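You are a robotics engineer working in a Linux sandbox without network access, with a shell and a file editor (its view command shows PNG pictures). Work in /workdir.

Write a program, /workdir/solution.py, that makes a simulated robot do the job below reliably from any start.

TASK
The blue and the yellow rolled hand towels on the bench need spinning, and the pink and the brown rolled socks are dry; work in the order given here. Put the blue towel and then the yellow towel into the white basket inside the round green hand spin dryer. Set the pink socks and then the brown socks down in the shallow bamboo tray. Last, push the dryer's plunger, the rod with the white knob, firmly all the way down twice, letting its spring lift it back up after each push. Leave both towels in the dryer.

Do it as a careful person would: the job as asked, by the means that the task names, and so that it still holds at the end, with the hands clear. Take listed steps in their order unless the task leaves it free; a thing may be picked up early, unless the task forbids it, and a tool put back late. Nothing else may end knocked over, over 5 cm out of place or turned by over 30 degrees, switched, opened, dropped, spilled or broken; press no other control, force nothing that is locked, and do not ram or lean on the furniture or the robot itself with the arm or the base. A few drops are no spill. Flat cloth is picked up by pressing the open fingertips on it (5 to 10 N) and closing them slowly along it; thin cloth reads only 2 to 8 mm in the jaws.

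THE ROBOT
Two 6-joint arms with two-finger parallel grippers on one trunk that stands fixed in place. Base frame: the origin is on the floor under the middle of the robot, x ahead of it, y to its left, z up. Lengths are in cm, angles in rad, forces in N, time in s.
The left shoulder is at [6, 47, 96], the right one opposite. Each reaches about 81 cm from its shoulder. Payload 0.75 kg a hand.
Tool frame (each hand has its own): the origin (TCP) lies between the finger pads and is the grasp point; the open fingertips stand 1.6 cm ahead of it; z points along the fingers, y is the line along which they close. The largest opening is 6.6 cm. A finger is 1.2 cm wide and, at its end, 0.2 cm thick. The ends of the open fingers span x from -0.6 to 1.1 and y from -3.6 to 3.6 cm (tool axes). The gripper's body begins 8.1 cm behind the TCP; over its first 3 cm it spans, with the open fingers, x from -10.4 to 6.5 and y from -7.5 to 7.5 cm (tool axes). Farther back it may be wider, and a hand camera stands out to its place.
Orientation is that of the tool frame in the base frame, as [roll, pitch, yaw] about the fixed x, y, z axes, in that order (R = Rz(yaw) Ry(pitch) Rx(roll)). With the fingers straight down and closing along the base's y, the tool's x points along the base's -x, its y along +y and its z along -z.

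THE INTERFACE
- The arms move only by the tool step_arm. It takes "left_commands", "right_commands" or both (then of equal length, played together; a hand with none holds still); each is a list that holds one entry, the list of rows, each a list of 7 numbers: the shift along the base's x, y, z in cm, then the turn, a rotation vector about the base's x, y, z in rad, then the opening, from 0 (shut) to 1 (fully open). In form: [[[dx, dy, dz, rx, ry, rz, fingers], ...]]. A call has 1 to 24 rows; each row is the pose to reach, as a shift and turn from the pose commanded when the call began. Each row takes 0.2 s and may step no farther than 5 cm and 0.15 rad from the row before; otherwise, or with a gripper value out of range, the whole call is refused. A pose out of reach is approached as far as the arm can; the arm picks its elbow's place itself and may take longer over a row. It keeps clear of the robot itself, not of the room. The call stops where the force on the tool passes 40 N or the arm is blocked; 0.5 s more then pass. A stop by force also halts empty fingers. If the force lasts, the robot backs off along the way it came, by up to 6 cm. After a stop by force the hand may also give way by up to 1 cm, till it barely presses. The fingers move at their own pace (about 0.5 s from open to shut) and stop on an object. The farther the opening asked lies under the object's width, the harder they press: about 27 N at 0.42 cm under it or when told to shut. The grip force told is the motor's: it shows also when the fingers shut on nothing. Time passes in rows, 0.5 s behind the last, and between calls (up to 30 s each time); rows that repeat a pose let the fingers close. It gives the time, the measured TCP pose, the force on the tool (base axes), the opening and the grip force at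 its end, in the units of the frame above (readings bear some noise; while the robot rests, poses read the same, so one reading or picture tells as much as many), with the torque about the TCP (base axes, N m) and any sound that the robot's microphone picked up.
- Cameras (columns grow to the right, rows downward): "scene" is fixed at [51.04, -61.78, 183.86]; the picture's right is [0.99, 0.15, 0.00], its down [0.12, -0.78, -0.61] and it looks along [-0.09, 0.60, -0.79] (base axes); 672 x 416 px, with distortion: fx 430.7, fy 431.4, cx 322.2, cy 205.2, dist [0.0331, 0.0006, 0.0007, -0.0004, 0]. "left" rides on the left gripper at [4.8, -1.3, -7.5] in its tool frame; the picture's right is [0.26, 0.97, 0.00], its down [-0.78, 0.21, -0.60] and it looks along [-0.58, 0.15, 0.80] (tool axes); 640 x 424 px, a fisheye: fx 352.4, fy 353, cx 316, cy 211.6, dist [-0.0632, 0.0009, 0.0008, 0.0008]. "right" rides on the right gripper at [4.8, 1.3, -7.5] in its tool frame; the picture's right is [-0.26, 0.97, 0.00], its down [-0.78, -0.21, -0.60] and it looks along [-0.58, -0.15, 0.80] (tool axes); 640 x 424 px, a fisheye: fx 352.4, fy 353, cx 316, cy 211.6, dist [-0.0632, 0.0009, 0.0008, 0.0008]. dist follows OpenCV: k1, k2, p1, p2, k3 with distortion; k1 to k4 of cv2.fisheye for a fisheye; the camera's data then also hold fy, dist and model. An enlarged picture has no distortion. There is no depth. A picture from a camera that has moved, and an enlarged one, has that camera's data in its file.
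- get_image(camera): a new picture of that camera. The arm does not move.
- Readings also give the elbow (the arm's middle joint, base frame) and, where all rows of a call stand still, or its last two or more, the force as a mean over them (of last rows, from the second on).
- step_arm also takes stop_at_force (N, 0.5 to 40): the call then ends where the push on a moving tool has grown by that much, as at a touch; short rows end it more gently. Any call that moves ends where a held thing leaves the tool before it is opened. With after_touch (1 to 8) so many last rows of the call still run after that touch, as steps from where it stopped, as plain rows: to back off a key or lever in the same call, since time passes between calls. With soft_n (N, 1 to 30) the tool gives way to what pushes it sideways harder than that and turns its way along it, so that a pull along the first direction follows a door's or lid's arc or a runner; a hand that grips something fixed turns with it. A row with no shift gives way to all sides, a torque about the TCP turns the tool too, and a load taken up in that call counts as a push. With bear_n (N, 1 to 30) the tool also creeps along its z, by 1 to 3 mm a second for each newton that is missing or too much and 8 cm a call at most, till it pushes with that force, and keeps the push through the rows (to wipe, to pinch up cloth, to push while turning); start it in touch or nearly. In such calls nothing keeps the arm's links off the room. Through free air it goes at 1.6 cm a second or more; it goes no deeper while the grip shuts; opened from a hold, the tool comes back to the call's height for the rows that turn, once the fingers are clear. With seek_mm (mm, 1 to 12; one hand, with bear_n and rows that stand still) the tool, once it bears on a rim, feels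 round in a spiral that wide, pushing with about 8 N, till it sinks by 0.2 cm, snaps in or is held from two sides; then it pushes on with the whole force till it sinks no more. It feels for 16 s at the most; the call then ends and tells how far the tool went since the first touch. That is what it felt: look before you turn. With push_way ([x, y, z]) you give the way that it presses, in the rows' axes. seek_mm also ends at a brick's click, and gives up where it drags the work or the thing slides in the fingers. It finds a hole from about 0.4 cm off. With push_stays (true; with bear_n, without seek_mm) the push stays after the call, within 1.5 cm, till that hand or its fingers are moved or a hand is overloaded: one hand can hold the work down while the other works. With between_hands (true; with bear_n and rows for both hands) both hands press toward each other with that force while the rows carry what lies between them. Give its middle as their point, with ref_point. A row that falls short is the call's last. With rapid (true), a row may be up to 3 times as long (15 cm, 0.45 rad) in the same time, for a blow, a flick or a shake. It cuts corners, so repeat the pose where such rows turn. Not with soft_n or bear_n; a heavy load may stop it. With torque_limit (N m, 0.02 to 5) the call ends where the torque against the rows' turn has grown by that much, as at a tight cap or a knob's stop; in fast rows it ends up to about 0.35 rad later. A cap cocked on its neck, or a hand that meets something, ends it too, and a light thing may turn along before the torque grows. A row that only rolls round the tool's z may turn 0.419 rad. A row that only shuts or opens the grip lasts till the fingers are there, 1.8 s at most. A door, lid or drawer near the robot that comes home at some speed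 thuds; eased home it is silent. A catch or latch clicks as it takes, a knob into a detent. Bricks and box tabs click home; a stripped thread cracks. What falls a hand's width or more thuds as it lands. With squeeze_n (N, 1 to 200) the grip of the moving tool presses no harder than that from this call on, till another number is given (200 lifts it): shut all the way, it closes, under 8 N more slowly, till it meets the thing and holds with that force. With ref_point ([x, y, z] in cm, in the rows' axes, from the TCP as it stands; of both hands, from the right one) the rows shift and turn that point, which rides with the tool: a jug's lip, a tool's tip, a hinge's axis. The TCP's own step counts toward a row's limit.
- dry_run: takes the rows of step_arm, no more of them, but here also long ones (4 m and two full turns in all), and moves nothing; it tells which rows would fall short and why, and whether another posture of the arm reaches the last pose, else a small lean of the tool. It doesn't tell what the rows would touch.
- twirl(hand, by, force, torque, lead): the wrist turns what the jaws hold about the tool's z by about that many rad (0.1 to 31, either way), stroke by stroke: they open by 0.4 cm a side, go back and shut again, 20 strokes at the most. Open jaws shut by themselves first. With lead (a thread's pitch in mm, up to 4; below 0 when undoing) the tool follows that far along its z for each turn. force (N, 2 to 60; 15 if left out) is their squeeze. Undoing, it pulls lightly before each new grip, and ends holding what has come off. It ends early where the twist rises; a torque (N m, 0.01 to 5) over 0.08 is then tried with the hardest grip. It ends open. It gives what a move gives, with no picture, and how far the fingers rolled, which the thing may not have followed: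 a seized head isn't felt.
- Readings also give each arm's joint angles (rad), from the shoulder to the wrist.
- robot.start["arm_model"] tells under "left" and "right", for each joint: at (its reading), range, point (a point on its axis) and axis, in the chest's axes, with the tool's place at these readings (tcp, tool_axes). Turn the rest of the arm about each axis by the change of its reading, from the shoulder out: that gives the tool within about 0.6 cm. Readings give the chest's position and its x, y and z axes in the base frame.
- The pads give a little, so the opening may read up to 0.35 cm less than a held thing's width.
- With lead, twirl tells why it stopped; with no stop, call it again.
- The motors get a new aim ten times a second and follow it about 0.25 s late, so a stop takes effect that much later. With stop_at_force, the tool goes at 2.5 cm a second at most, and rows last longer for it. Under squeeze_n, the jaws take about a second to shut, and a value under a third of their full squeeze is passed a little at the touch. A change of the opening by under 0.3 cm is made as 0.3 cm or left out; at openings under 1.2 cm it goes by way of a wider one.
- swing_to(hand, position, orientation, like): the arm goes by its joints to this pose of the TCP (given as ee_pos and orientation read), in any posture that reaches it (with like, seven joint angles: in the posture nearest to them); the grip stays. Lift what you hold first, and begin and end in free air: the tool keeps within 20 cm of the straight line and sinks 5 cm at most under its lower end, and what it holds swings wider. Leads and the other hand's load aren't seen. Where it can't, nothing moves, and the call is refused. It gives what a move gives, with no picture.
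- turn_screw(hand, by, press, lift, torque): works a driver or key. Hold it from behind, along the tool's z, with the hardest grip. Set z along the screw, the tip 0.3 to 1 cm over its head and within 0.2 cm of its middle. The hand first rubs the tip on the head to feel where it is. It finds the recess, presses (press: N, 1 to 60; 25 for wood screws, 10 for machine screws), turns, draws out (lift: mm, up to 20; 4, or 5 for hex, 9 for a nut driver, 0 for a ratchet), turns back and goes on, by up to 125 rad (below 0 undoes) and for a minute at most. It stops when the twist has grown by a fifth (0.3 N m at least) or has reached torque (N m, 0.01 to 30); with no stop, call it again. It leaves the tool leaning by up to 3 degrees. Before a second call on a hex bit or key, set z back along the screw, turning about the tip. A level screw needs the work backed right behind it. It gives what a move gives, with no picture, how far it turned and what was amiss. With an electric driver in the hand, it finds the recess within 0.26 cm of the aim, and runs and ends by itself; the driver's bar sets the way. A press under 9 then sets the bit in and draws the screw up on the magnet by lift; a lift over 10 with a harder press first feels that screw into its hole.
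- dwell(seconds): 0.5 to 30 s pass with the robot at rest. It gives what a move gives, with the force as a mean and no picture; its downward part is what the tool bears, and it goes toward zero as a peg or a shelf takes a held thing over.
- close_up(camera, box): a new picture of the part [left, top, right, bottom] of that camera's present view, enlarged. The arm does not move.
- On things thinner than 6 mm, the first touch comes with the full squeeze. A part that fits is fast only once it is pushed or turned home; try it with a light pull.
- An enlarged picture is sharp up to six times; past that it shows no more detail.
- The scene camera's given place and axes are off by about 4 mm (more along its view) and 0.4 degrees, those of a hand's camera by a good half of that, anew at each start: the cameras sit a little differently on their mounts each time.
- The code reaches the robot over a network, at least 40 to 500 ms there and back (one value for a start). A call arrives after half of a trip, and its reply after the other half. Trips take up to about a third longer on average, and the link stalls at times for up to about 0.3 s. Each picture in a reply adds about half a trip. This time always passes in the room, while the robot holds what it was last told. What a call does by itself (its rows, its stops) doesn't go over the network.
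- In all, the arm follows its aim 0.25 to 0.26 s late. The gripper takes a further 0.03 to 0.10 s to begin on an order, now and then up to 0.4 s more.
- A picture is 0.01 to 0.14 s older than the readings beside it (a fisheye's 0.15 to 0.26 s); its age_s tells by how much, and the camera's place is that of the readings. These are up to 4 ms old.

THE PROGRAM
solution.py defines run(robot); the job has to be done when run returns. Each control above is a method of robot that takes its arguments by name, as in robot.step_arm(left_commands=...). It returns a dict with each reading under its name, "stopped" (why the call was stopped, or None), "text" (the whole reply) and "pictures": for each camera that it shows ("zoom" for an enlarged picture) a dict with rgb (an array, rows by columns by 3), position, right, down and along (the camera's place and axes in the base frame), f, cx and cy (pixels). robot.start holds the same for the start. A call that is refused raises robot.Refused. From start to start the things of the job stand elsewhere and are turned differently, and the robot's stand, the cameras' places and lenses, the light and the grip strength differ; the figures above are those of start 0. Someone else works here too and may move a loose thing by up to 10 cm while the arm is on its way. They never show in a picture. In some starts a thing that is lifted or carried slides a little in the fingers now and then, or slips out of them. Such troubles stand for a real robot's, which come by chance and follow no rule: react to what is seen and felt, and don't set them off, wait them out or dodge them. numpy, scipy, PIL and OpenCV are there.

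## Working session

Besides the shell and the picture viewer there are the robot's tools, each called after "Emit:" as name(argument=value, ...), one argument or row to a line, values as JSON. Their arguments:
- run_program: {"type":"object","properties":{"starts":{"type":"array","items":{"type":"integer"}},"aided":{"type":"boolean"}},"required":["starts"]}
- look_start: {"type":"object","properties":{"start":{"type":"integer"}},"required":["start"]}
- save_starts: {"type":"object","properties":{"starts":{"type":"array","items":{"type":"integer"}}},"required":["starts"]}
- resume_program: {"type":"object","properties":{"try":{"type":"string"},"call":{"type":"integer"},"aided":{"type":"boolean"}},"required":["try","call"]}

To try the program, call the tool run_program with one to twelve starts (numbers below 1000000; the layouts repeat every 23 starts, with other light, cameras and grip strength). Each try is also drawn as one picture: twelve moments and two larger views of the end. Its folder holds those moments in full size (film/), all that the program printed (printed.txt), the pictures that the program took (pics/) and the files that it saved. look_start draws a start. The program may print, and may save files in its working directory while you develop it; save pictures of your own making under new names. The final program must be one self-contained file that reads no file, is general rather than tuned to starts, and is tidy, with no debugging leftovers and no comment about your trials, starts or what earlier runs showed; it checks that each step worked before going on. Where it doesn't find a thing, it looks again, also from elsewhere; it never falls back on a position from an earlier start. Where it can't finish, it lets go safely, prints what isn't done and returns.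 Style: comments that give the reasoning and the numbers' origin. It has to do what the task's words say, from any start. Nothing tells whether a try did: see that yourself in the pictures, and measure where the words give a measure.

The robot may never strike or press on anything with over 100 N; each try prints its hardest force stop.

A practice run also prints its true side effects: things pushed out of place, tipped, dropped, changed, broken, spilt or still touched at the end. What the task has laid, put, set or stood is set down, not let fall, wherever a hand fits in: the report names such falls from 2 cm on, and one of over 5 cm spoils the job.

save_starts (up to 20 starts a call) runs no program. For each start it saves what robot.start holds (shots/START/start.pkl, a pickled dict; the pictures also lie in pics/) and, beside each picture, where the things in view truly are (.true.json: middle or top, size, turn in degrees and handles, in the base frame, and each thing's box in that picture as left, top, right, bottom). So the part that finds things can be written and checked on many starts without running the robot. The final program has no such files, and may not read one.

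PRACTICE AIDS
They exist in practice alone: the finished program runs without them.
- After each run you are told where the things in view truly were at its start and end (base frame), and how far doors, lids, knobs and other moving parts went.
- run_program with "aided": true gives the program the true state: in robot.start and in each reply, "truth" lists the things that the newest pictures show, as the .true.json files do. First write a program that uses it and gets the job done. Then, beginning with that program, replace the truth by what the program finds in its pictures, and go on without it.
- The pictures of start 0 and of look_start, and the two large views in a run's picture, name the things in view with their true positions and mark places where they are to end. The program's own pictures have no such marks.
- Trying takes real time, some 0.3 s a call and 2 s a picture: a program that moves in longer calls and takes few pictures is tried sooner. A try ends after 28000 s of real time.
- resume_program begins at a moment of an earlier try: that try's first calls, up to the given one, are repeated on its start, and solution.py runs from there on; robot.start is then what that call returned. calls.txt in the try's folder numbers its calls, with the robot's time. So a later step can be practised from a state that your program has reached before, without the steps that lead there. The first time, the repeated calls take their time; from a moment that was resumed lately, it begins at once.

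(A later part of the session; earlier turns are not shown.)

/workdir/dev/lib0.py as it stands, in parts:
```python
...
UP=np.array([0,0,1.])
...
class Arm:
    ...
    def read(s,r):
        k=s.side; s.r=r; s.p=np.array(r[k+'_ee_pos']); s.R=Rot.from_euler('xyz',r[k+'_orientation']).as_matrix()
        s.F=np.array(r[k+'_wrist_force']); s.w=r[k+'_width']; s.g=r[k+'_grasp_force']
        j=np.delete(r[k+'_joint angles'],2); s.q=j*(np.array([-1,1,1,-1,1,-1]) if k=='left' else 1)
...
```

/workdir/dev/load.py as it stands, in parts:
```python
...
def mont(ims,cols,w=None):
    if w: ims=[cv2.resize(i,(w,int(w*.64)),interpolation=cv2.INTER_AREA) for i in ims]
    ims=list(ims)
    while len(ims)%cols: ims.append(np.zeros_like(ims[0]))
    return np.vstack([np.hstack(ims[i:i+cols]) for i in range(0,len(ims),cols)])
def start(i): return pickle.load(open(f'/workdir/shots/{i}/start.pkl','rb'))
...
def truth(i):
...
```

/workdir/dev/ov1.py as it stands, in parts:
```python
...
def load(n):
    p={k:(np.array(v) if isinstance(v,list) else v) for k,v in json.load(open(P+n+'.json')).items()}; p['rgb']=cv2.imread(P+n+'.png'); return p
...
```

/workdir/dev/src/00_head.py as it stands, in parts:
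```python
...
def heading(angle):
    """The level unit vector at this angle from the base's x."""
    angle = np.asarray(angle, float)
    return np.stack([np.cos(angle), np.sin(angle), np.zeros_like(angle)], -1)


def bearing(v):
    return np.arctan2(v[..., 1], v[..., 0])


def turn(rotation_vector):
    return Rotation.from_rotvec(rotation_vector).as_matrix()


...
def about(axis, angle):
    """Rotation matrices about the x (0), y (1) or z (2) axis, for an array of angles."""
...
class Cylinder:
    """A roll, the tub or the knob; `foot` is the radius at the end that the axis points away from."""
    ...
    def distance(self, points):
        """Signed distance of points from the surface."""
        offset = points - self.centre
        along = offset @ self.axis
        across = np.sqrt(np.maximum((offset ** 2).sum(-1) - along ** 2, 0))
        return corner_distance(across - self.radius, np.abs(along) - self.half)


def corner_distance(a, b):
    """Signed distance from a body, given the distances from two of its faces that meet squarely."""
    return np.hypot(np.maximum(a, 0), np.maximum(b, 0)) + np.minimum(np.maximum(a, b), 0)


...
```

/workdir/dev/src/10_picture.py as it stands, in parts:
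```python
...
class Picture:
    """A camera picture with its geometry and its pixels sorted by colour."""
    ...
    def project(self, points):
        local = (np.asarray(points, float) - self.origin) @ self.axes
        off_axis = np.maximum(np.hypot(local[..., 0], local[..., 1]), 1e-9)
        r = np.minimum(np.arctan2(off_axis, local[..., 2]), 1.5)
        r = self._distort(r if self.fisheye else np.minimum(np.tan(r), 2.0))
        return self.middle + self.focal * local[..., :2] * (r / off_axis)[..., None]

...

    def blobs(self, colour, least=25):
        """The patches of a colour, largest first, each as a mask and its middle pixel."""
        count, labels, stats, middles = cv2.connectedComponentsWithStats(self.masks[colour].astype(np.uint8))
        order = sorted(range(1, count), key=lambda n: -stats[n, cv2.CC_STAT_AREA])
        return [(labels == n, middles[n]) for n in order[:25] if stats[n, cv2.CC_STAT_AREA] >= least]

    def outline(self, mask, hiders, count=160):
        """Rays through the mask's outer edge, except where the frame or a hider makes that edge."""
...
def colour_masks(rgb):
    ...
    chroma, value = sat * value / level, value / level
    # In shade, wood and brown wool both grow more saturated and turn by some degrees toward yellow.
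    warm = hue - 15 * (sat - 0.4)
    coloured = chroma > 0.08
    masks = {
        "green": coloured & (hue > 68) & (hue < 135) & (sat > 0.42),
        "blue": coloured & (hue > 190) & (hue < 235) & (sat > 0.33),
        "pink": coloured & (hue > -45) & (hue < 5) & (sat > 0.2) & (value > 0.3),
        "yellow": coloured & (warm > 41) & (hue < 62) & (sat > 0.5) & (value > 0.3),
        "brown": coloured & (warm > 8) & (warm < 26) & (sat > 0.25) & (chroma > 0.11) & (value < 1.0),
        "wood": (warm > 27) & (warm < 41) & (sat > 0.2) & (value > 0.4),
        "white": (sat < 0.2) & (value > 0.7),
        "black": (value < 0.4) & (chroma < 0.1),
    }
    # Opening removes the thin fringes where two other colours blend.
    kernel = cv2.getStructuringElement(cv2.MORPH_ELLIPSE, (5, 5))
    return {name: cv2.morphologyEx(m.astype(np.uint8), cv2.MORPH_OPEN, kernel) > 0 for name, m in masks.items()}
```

View /workdir/dev/a.png

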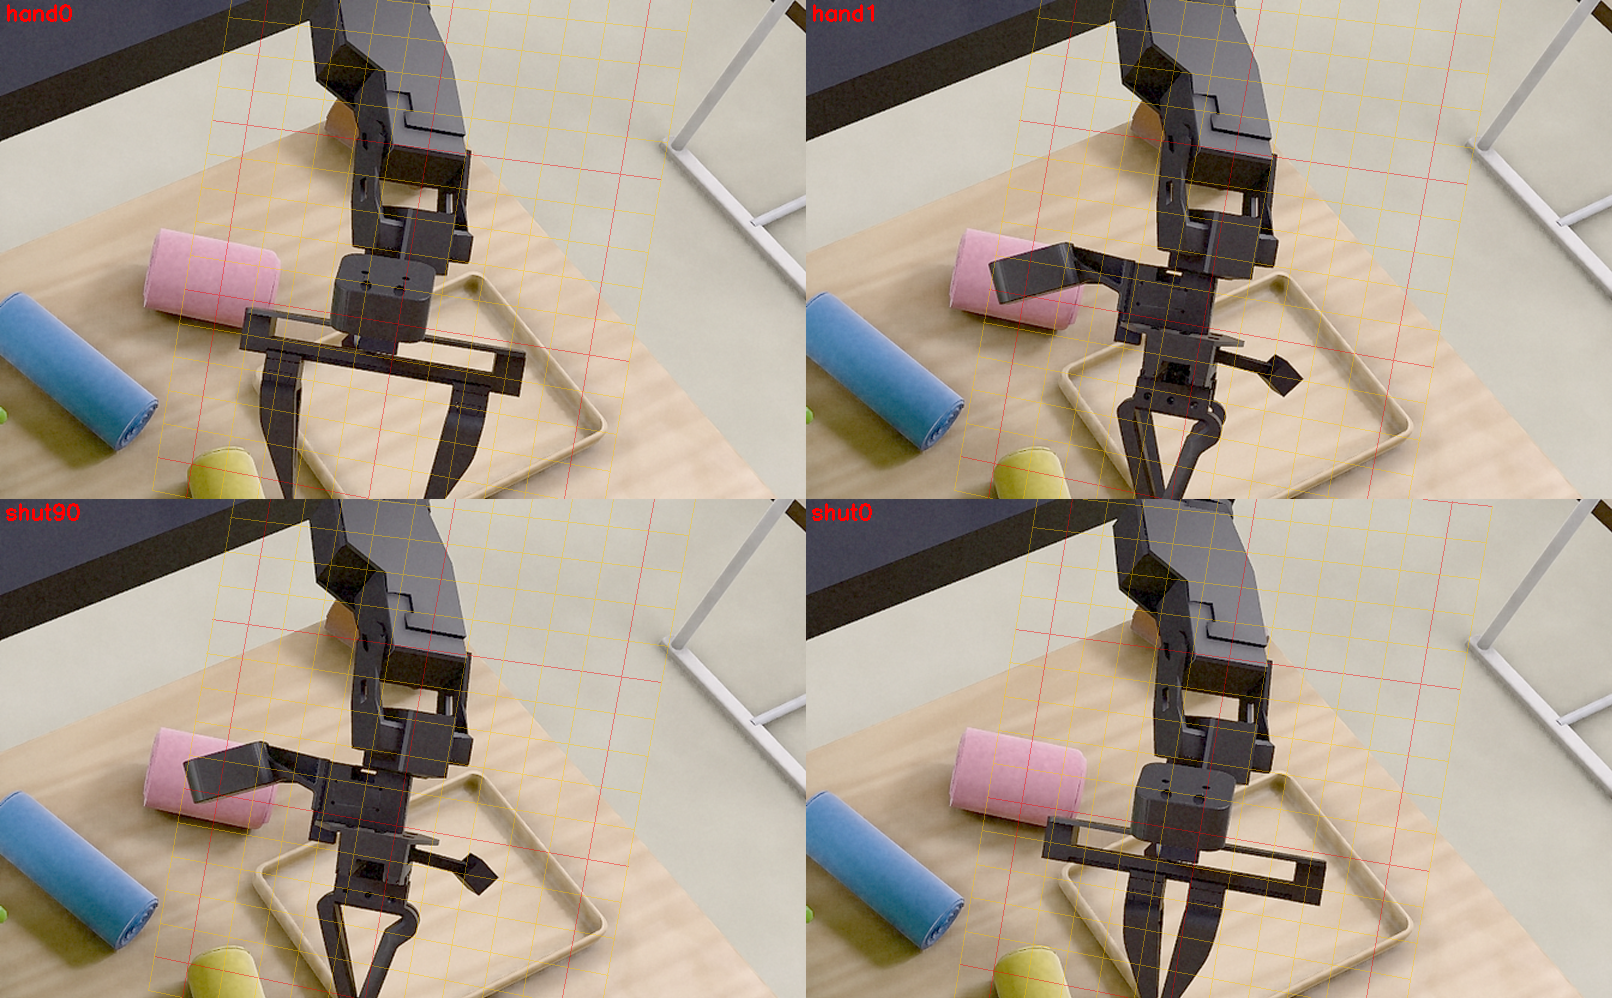

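```bash
cd /workdir/dev; cat > src/30_model.py <<'E'

# ---------------------------------------------------------------- the arms' geometry

SIDES = ("left", "right")
OPENING = 6.6
# Link lengths and joint ranges as robot.start["arm_model"] gives them. The upper arm is cranked
# by CRANK, so the elbow is straight at that angle; it is kept 0.22 rad short of straight.
SHOULDER = {"left": np.array([6.0, 47.0, 96.0]), "right": np.array([6.0, -47.0, 96.0])}
UPPER_ARM, FOREARM, WRIST_TO_TCP, CRANK = 30.59, 30.0, 19.97, 0.196
JOINT_LOW = np.array([-2.0, -1.2, CRANK + 0.22, -2.6, 0.25, -2.95])     # joint 5: clear of the wrist's singularity
JOINT_HIGH = np.array([2.0, 1.17, 2.6, 2.6, 2.12, 2.95])


def forward(side, joints):
    """The TCP, the tool's axes, the wrist and the elbow, for an array of joint angles."""
    q = np.moveaxis(np.asarray(joints, float), -1, 0)
    waist = about(2, q[0])
    elbow = SHOULDER[side] + UPPER_ARM * (waist @ about(1, q[1] + CRANK))[..., 2]
    forearm = waist @ about(1, q[1] + q[2]) @ about(2, q[3])
    wrist = elbow + FOREARM * forearm[..., 2]
    axes = forearm @ about(1, q[4]) @ about(2, q[5])
    return wrist + WRIST_TO_TCP * axes[..., 2], axes, wrist, elbow


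def inverse(side, position, axes):
    """Joint angles with the elbow up, and by how much (cm, or tenths of a rad) the pose is beyond the arm."""
    wrist = position - WRIST_TO_TCP * axes[..., 2] - SHOULDER[side]
    span = np.linalg.norm(wrist, axis=-1)
    bend = np.arccos(np.clip((span ** 2 - UPPER_ARM ** 2 - FOREARM ** 2) / (2 * UPPER_ARM * FOREARM), -1, 1))
    waist = bearing(wrist)
    shoulder = (np.arccos(wrist[..., 2] / span) - CRANK
                - np.arctan2(FOREARM * np.sin(bend), UPPER_ARM + FOREARM * np.cos(bend)))
    rest = np.swapaxes(about(2, waist) @ about(1, shoulder + bend + CRANK), -1, -2) @ axes
    joints = np.stack([waist, shoulder, bend + CRANK, np.arctan2(rest[..., 1, 2], rest[..., 0, 2]),
                       np.arccos(np.clip(rest[..., 2, 2], -1, 1)),
                       np.arctan2(rest[..., 2, 1], -rest[..., 2, 0])], -1)
    beyond = np.abs(joints - np.clip(joints, JOINT_LOW, JOINT_HIGH)).sum(-1)
    return joints, 10 * beyond + np.maximum(span - UPPER_ARM - FOREARM, 0)


def finger_spheres(width):
    """Spheres (x, y, z, radius in the tool frame) that cover both fingers, measured from their outline."""
    one = np.array([[0.25, 0.1, 1.15, 0.5], [0.2, 0.3, 0.0, 0.8], [0.1, 0.5, -1.4, 1.1],
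                    [-0.8, 0.8, -3.2, 1.1], [0.8, 0.8, -3.2, 1.1], [-1.6, 1.0, -5.3, 1.3], [1.6, 1.0, -5.3, 1.3]])
    one[:, 1] += width / 2
    return np.concatenate([one, one * [1, -1, 1, 1]])


def palm_spheres(side):
    """The same for the rail, the motors, the camera block (at -x) and the fisheye (at +x)."""
    rail = [[0, y, -8.2, 2.0] for y in (-6.0, -3.5, 3.5, 6.0)]
    return np.array(rail + [[0, 0, -9.8, 3.4], [0, 0, -12.5, 3.6], [0, 0, -15.5, 4.0],
                            [-4.8, 0, -12.0, 1.8], [-8.6, -0.9, -11.6, 2.5], [-8.6, 0.9, -11.6, 2.5],
                            [5.3, 1.4 if side == "right" else -1.4, -8.2, 1.4]])


class Body:
    """One arm as spheres: fingers, palm, links, and the roll that it holds (given in the tool frame)."""

    FOREARM_RADII = np.array([3.6, 3.5, 3.6, 4.0, 3.8, 3.2, 3.0, 3.0, 3.4, 4.0])    # from the wrist back

    def __init__(self, side, width, load=None):
        self.side = side
        hand = [finger_spheres(width), palm_spheres(side)]
        if load is not None:
            reach = load.half - load.radius / 2
            hand.insert(0, np.array([[*(load.centre + t * load.axis), load.radius]
                                     for t in np.linspace(-reach, reach, 5)]))
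        hand = np.concatenate(hand)
        self.local = hand[:, :3]
        self.radii = np.concatenate([hand[:, 3], self.FOREARM_RADII, [3.5, 3.5]])
        first = 0 if load is None else 5
        self.load, self.fingers, self.rest = slice(0, first), slice(first, first + 14), slice(first + 14, None)

    def centres(self, joints):
        tcp, axes, wrist, elbow = forward(self.side, joints)
        wrist, elbow = wrist[..., None, :], elbow[..., None, :]
        return np.concatenate([
            tcp[..., None, :] + self.local @ np.swapaxes(axes, -1, -2),
            wrist + (elbow - wrist) * np.linspace(0, 1, len(self.FOREARM_RADII))[:, None],
            elbow + (SHOULDER[self.side] - elbow) * np.array([[0.2], [0.4]])], -2).astype(np.float32)


class Obstacles:
    """What an arm has to keep clear of, as distances from its spheres."""

    def __init__(self, tub, plunger_bearing, tray, rolls, other_arm=None):
        self.tub, self.tray, self.rolls, self.other_arm = tub[:2], tray, rolls, other_arm
        self.outward = heading(plunger_bearing)[:2]
        # The appliances stand behind the things of the job, so nothing reaches far past these.
        self.back = max([tub[0] + TUB_RADIUS, tray[0] + TRAY_HALF[1]] + [r.centre[0] for r in rolls]) + 12

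    def gaps(self, points, radii, plunger=True):
        """Each sphere's distance from the rigid things, from the light ones, and from the floor under it."""
        x, y, z = points[..., 0] - self.tub[0], points[..., 1] - self.tub[1], points[..., 2]
        r = np.hypot(x, y)
        taper = (BASKET_RADIUS - BASKET_FLOOR_RADIUS) / (BASKET_TOP - BASKET_FLOOR)
        inner = BASKET_FLOOR_RADIUS + taper * (np.minimum(z, BASKET_TOP) - BASKET_FLOOR) - 0.2
        rigid = np.minimum(corner_distance(np.maximum(inner - r, r - TUB_RADIUS), z - BASKET_TOP),
                           corner_distance(np.abs(r - TUB_RADIUS + 0.3) - 0.3, z - TUB_TOP))
        along, across = x * self.outward[0] + y * self.outward[1], y * self.outward[0] - x * self.outward[1]
        from_rod = np.hypot(along - PLUNGER_OFFSET, across)
        rigid = np.minimum(rigid, corner_distance(from_rod - 1.3 * HOUSING_HALF, z - HOUSING_TOP))
        if plunger:
            rigid = np.minimum(rigid, corner_distance(from_rod - KNOB_RADIUS, z - KNOB_TOP))
        # The drain spout stands 4.4 cm out of the tub's foot, opposite the plunger.
        spout = corner_distance(np.hypot(along + 15, across) - 2.3, z - BENCH_Z - 4)
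        rigid = np.minimum(rigid, self.back - points[..., 0])
        if self.other_arm is not None:
            for centre, radius in zip(*self.other_arm):
                rigid = np.minimum(rigid, np.linalg.norm(points - centre, axis=-1) - radius)
        in_tray = np.abs((points[..., :2] - self.tray[:2]) @ about(2, self.tray[2])[:2, :2]) - TRAY_HALF
        from_edge = corner_distance(in_tray[..., 0], in_tray[..., 1])
        light = np.minimum(spout, corner_distance(np.abs(from_edge + 0.3) - 0.3, z - TRAY_TOP))
        for roll in self.rolls:
            light = np.minimum(light, roll.distance(points))
        floor = np.where(r < TUB_RADIUS, BASKET_FLOOR, np.where(from_edge < 0, TRAY_FLOOR, BENCH_Z))
        return rigid - radii, light - radii, z - floor - radii

E
cat > t4.py <<'E'
from load import *
import time
rng=np.random.default_rng(0)
def minimise(cost,low,high,n=3000,rounds=6):
    low,high=np.array(low,float),np.array(high,float); x=rng.uniform(low,high,(n,len(low))); c=cost(x)
    for k in range(rounds):
        i=np.argsort(c)[:20]; y=np.clip(np.repeat(x[i],25,0)+rng.normal(size=(500,len(low)))*(high-low)*.1*.6**k,low,high)
        x,c=np.concatenate([x[i],y]),np.concatenate([c[i],cost(y)])
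    return x[c.argmin()],c.min()
def frame(yaw,lean,pitch): return about(2,yaw)@about(0,np.pi+lean)@about(1,pitch)
def ev(side,p,R,body,ob):
    q,b=inverse(side,p,R); g=ob.gaps(body.centres(q),body.radii)
    return b,g[0].min(-1),g[1].min(-1),g[2][...,body.load.stop:].min(-1)
def pen(b,h,s,f): return 20*b+np.maximum(3-h,0)**2+2*np.maximum(1.2-s,0)**2+30*np.maximum(.4-f,0)**2
for i in range(23):
    T=truth(i); tub=T['tub'].centre; pb=bearing(T['knob'].centre-tub); tray=np.array([*T['tray'][:2],np.pi/2]); out=f'{i:2d}'
    for side in SIDES:
        ob=Obstacles(tub,pb,tray,[]); 
        body=Body(side,4.5,Cylinder([0,0,.3],[1,0,0],2.1,6.25))
        def pose(x):
            R=frame(x[:,0],x[:,1],x[:,2]); a=heading(x[:,0]); c=tub*[1,1,0]+[0,0,92.5]+a*x[:,3:4]+np.cross(UP,a)*x[:,4:5]; return c,R
        def cost(x): return pen(*ev(side,*pose(x),body,ob))+np.maximum(2.8-abs(x[:,4]),0)**2*3
        x,c=minimise(cost,[-np.pi,-.8,-.0,-4,-5],[np.pi,.8,.0,4,5]); e=ev(side,*pose(x[None]),body,ob)
        out+=f' bask{side[0]} '+(f'{e[1][0]:.1f}' if e[0][0]<.05 and e[1][0]>-1 else ' - ')
    for name in ['blue','yellow','pink','brown']:
        order=['blue','yellow','pink','brown']; roll=T[name]; ob=Obstacles(tub,pb,tray,[T[k] for k in order[order.index(name)+1:]]); ob.back=T['tray'][0]+21
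        for side in SIDES if name in order[:2] else SIDES[:1]:
            body=Body(side,6.6)
            def pose(x):
                yaw=bearing(roll.axis)+np.pi*(x[:,0]>0); R=frame(yaw+x[:,5],x[:,1],x[:,2]); return roll.centre+heading(yaw)*x[:,3:4]+x[:,4:5]*UP,R
            def cost(x): return pen(*ev(side,*pose(x),body,ob))+x[:,1]**2*3+x[:,2]**2+.02*x[:,3]**2+x[:,4]**2+5*x[:,5]**2
            m=roll.half-1.8
            x,c=minimise(cost,[-1,-.6,-1.3,-m,0,-.3],[1,.6,1.3,m,1.2,.3]); e=np.array(ev(side,*pose(x[None]),body,ob))[:,0]
            out+=f' |{name[:2]}{side[0].upper()} '+(f'l{np.degrees(x[1]):.0f} p{np.degrees(x[2]):.0f} s{x[3]:.0f} k{np.degrees(x[5]):.0f} u{x[4]:.1f} h{min(e[1],9):.1f} s{min(e[2],9):.1f}' if e[0]<.05 and e[1]>-2 and e[3]>0 else '-')
    print(out,flush=True)
E
python3 t4.py
```

```text
 0 baskl  -  baskr 0.9 |blL l0 p0 s0 k-0 u0.0 h5.8 s4.8 |blR l3 p-31 s2 k-5 u0.2 h3.0 s5.8 |yeL l2 p-14 s1 k-1 u0.1 h8.0 s4.3 |yeR - |piL l-0 p-0 s-0 k-0 u0.0 h9.0 s1.2 |brL l-0 p0 s-0 k0 u0.0 h9.0 s5.7
 1 baskl  -  baskr 0.9 |blL l-0 p-0 s0 k0 u0.0 h7.5 s7.6 |blR l4 p-11 s1 k-1 u0.2 h3.1 s7.1 |yeL l7 p18 s-2 k-11 u0.3 h9.0 s0.7 |yeR l-17 p-58 s4 k16 u0.6 h4.3 s1.1 |piL l0 p0 s-0 k-0 u0.0 h9.0 s1.6 |brL l0 p-0 s0 k-0 u0.0 h9.0 s7.1
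 2 baskl  -  baskr 0.9 |blL l0 p-0 s-0 k-0 u0.0 h9.0 s8.1 |blR l2 p-4 s0 k-1 u0.1 h3.4 s8.1 |yeL l-1 p-30 s2 k-1 u0.1 h8.3 s5.6 |yeR - |piL l-0 p0 s-0 k0 u0.0 h9.0 s3.7 |brL l0 p0 s-0 k-0 u0.0 h9.0 s8.5
 3 baskl  -  baskr 0.9 |blL l0 p0 s-0 k0 u0.0 h9.0 s5.4 |blR l-26 p32 s2 k-17 u1.0 h2.8 s4.1 |yeL l2 p20 s-1 k-1 u0.0 h9.0 s4.8 |yeR - |piL l0 p-0 s0 k0 u0.0 h9.0 s4.5 |brL l-0 p0 s0 k-0 u0.0 h9.0 s6.6
 4 baskl  -  baskr 0.9 |blL l0 p0 s-0 k0 u0.0 h6.2 s3.0 |blR l-2 p12 s-1 k-0 u0.0 h3.0 s2.2 |yeL l-1 p19 s-1 k-0 u0.0 h9.0 s3.4 |yeR - |piL l0 p-0 s-0 k-0 u0.0 h9.0 s8.5 |brL l-0 p-0 s0 k-0 u0.0 h9.0 s7.4
 5 baskl  -  baskr 0.9 |blL l-4 p19 s-1 k-1 u0.0 h9.0 s6.2 |blR l0 p0 s0 k-0 u0.0 h6.1 s6.1 |yeL - |yeR l25 p47 s-4 k14 u0.7 h2.5 s1.1 |piL l0 p-0 s0 k0 u0.0 h9.0 s2.6 |brL l-0 p-0 s-0 k0 u0.0 h9.0 s9.0
 6 baskl  -  baskr 0.9 |blL l-0 p0 s-0 k0 u0.0 h8.9 s6.3 |blR l0 p-1 s0 k0 u0.0 h3.8 s6.7 |yeL l1 p-3 s-0 k0 u0.0 h9.0 s2.8 |yeR l-32 p-42 s4 k17 u1.2 h2.5 s2.2 |piL l0 p-0 s0 k0 u0.0 h9.0 s5.6 |brL l0 p0 s0 k0 u0.0 h9.0 s9.0
 7 baskl  -  baskr 0.9 |blL l1 p-0 s-0 k0 u0.0 h5.8 s3.4 |blR l2 p-7 s1 k-0 u0.1 h3.0 s2.9 |yeL l-1 p21 s-1 k-2 u0.1 h9.0 s1.2 |yeR l14 p45 s-2 k7 u0.2 h3.1 s1.5 |piL l-0 p0 s-0 k0 u0.0 h9.0 s1.4 |brL l0 p-0 s0 k0 u0.0 h9.0 s8.3
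 8 baskl  -  baskr 0.9 |blL l-0 p0 s-0 k0 u0.0 h4.1 s2.7 |blR l-1 p5 s-0 k-0 u0.0 h3.0 s2.8 |yeL l0 p6 s-0 k-0 u0.0 h9.0 s5.9 |yeR - |piL l0 p-0 s-0 k0 u0.0 h9.0 s1.8 |brL l0 p-0 s0 k0 u0.0 h9.0 s1.8
 9 baskl  -  baskr 0.9 |blL l-1 p0 s-0 k-1 u0.0 h4.9 s3.4 |blR l-0 p0 s-0 k0 u0.0 h4.8 s3.4 |yeL l-19 p42 s-2 k-17 u0.5 h6.5 s2.7 |yeR l-19 p35 s-4 k-17 u0.7 h2.7 s3.2 |piL l0 p-0 s-0 k-0 u0.0 h9.0 s3.0 |brL l-0 p-0 s-0 k0 u0.0 h9.0 s4.1
10 baskl  -  baskr 0.9 |blL l1 p8 s-0 k0 u0.0 h7.7 s2.8 |blR l7 p-31 s-3 k-12 u0.3 h3.0 s3.4 |yeL l-3 p-34 s1 k1 u0.0 h9.0 s3.0 |yeR - |piL l-0 p0 s0 k-0 u0.0 h9.0 s2.0 |brL l-0 p-0 s-0 k-0 u0.0 h9.0 s7.8
11 baskl 0.5 baskr 0.9 |blL l2 p-13 s1 k-2 u0.1 h3.0 s2.7 |blR l21 p48 s-4 k17 u0.5 h3.0 s4.3 |yeL l22 p35 s-0 k14 u0.8 h3.0 s3.4 |yeR - |piL l-0 p-0 s0 k0 u0.0 h9.0 s4.1 |brL l0 p-0 s-0 k0 u0.0 h9.0 s9.0
12 baskl  -  baskr 0.9 |blL l0 p-0 s0 k-0 u0.0 h4.1 s5.6 |blR l12 p21 s2 k15 u0.5 h3.1 s4.2 |yeL l-13 p29 s-0 k-13 u0.4 h5.6 s4.4 |yeR - |piL l-0 p-0 s-0 k0 u0.0 h9.0 s1.5 |brL l0 p-0 s0 k-0 u0.0 h9.0 s6.3
13 baskl  -  baskr 0.9 |blL l-0 p-0 s0 k0 u0.0 h6.1 s4.5 |blR - |yeL l2 p16 s-1 k-1 u0.0 h4.9 s6.6 |yeR - |piL l0 p-0 s0 k0 u0.0 h9.0 s6.4 |brL l-0 p-0 s0 k0 u0.0 h9.0 s7.8
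14 baskl  -  baskr 0.9 |blL l15 p28 s-0 k10 u0.5 h8.4 s2.9 |blR l0 p0 s0 k0 u0.0 h4.6 s4.5 |yeL l-13 p44 s-2 k-11 u0.2 h8.5 s2.0 |yeR l-1 p16 s-1 k-0 u0.0 h3.0 s3.1 |piL l-0 p-0 s0 k0 u0.0 h9.0 s4.9 |brL l-0 p-0 s0 k-0 u0.0 h9.0 s2.6
15 baskl  -  baskr 0.9 |blL l-4 p23 s-1 k-2 u0.0 h7.9 s4.4 |blR l0 p-0 s-0 k-0 u0.0 h3.5 s3.5 |yeL l6 p-44 s3 k-7 u0.2 h9.0 s1.2 |yeR l-3 p-36 s3 k3 u0.1 h2.9 s2.1 |piL l-0 p0 s0 k0 u0.0 h9.0 s3.4 |brL l-0 p0 s-0 k0 u0.0 h9.0 s1.9
16 baskl  -  baskr 0.9 |blL l0 p0 s0 k0 u0.0 h9.0 s6.6 |blR l2 p-31 s1 k-6 u0.1 h3.7 s6.2 |yeL l-4 p22 s-1 k-1 u0.0 h5.7 s4.2 |yeR - |piL l0 p-0 s-0 k-0 u0.0 h9.0 s3.1 |brL l-0 p0 s0 k-0 u0.0 h9.0 s7.9
17 baskl  -  baskr 0.9 |blL l-3 p-0 s1 k1 u0.1 h8.8 s1.1 |blR - |yeL l-6 p26 s-2 k1 u0.1 h9.0 s1.6 |yeR - |piL l0 p-0 s-0 k-0 u0.0 h9.0 s2.1 |brL l0 p0 s-0 k0 u0.0 h9.0 s7.9
18 baskl  -  baskr 0.9 |blL l-0 p-2 s2 k1 u0.0 h5.2 s1.2 |blR l-13 p25 s2 k-12 u0.5 h3.0 s1.5 |yeL l0 p-0 s-0 k0 u0.0 h5.9 s4.4 |yeR l-6 p-44 s2 k2 u0.1 h3.0 s1.7 |piL l-4 p-0 s0 k1 u0.1 h9.0 s1.2 |brL l-0 p-0 s-0 k-0 u0.0 h9.0 s9.0
19 baskl  -  baskr 0.9 |blL l1 p3 s-0 k0 u0.0 h3.0 s1.3 |blR l-8 p34 s-2 k-5 u0.1 h2.8 s1.5 |yeL l-1 p14 s-1 k0 u0.0 h9.0 s3.4 |yeR - |piL l0 p0 s0 k-0 u0.0 h9.0 s3.7 |brL l-0 p0 s-0 k0 u0.0 h9.0 s9.0
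20 baskl  -  baskr 0.9 |blL l-11 p33 s-2 k-6 u0.3 h5.2 s2.1 |blR l-2 p11 s-1 k-2 u0.0 h3.0 s2.9 |yeL - |yeR - |piL l-0 p-0 s-0 k0 u0.0 h9.0 s9.0 |brL l0 p-0 s0 k0 u0.0 h9.0 s2.3
21 baskl 0.9 baskr 0.9 |blL l2 p-2 s2 k-2 u0.1 h4.4 s1.1 |blR - |yeL l-2 p7 s-0 k-1 u0.0 h3.5 s8.7 |yeR - |piL l0 p0 s-0 k0 u0.0 h9.0 s3.2 |brL l0 p-0 s0 k-0 u0.0 h9.0 s4.8
22 baskl  -  baskr 0.9 |blL l1 p3 s-0 k-1 u0.0 h6.1 s6.0 |blR l21 p-20 s-1 k-16 u1.1 h2.8 s5.3 |yeL l10 p41 s-2 k-6 u0.2 h9.0 s1.1 |yeR - |piL l0 p-1 s0 k-0 u0.0 h9.0 s3.8 |brL l0 p0 s0 k0 u0.0 h9.0 s3.5
```

```bash
cd /workdir
cd dev; python3 - <<'E'
s=open('src/10_picture.py').read()
s=s.replace('''        "yellow": coloured & (warm > 41) & (hue < 62) & (sat > 0.5) & (value > 0.3),''','''        "yellow": coloured & (warm > 41.5) & (hue < 62) & (sat > 0.36) & (value > 0.3 + np.maximum(0.6 - sat, 0) * 1.5),''')
s=s.replace('''    def blobs(self''','''    def hide_fingers(self, position, axes, width):
        """The glossy fingers mirror the colours near them, so they are blanked by their known shape."""
        corners = np.array([[x, y, z] for x0, x1, thick, z in ((-0.2, 0.9, 0.2, 1.6), (-1.7, 2.0, 1.3, -2.2),
                                                               (-2.7, 2.8, 2.2, -5.0))
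                            for x in (x0, x1) for y in (width / 2, width / 2 + thick)])
        covered = np.zeros(self.rgb.shape[:2], np.uint8)
        for sign in (1, -1):
            pixels = self.project(position + (corners * [1, sign, 1]) @ axes.T)
            cv2.fillConvexPoly(covered, cv2.convexHull(np.round(pixels).astype(np.int32)), 1)
        covered = cv2.dilate(covered, np.ones((17, 17), np.uint8)) > 0
        self.masks = {name: mask | covered if name == "black" else mask & ~covered
                      for name, mask in self.masks.items()}

    def shift(self, pivot, offset, twist):
        """Turn the camera about a point and then move it."""
        self.origin = pivot + offset + turn(twist) @ (self.origin - pivot)
        self.axes = turn(twist) @ self.axes

    def blobs(self''')
open('src/10_picture.py','w').write(s)
E
cat > t5.py <<'E'
from load import *
s,log=pickle.load(open('../runs/004_start4/log.pkl','rb')); s2,log2=pickle.load(open('../runs/005_start19/log.pkl','rb'))
ims=[]
for l,w in [(log[2],6.6),(log[10],6.6),(log[15],.88)]+[(l,l['w']) for l in log2 if l['tag'] in('shut','held','knob','knob2')]:
    p=Picture(l['pic']); p.masks={'black':np.zeros(p.rgb.shape[:2],bool)}; p.hide_fingers(l['p'],l['R'],w)
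    im=(255*(p.rgb[...,::-1]/255.)**.7).astype(np.uint8); c,_=cv2.findContours(p.masks['black'].astype(np.uint8),cv2.RETR_LIST,cv2.CHAIN_APPROX_NONE); cv2.drawContours(im,c,-1,(0,0,255),2); ims.append(im)
cv2.imwrite('a.png',mont(ims,4,380))
E
python3 t5.py
```

```text
(no output)
```

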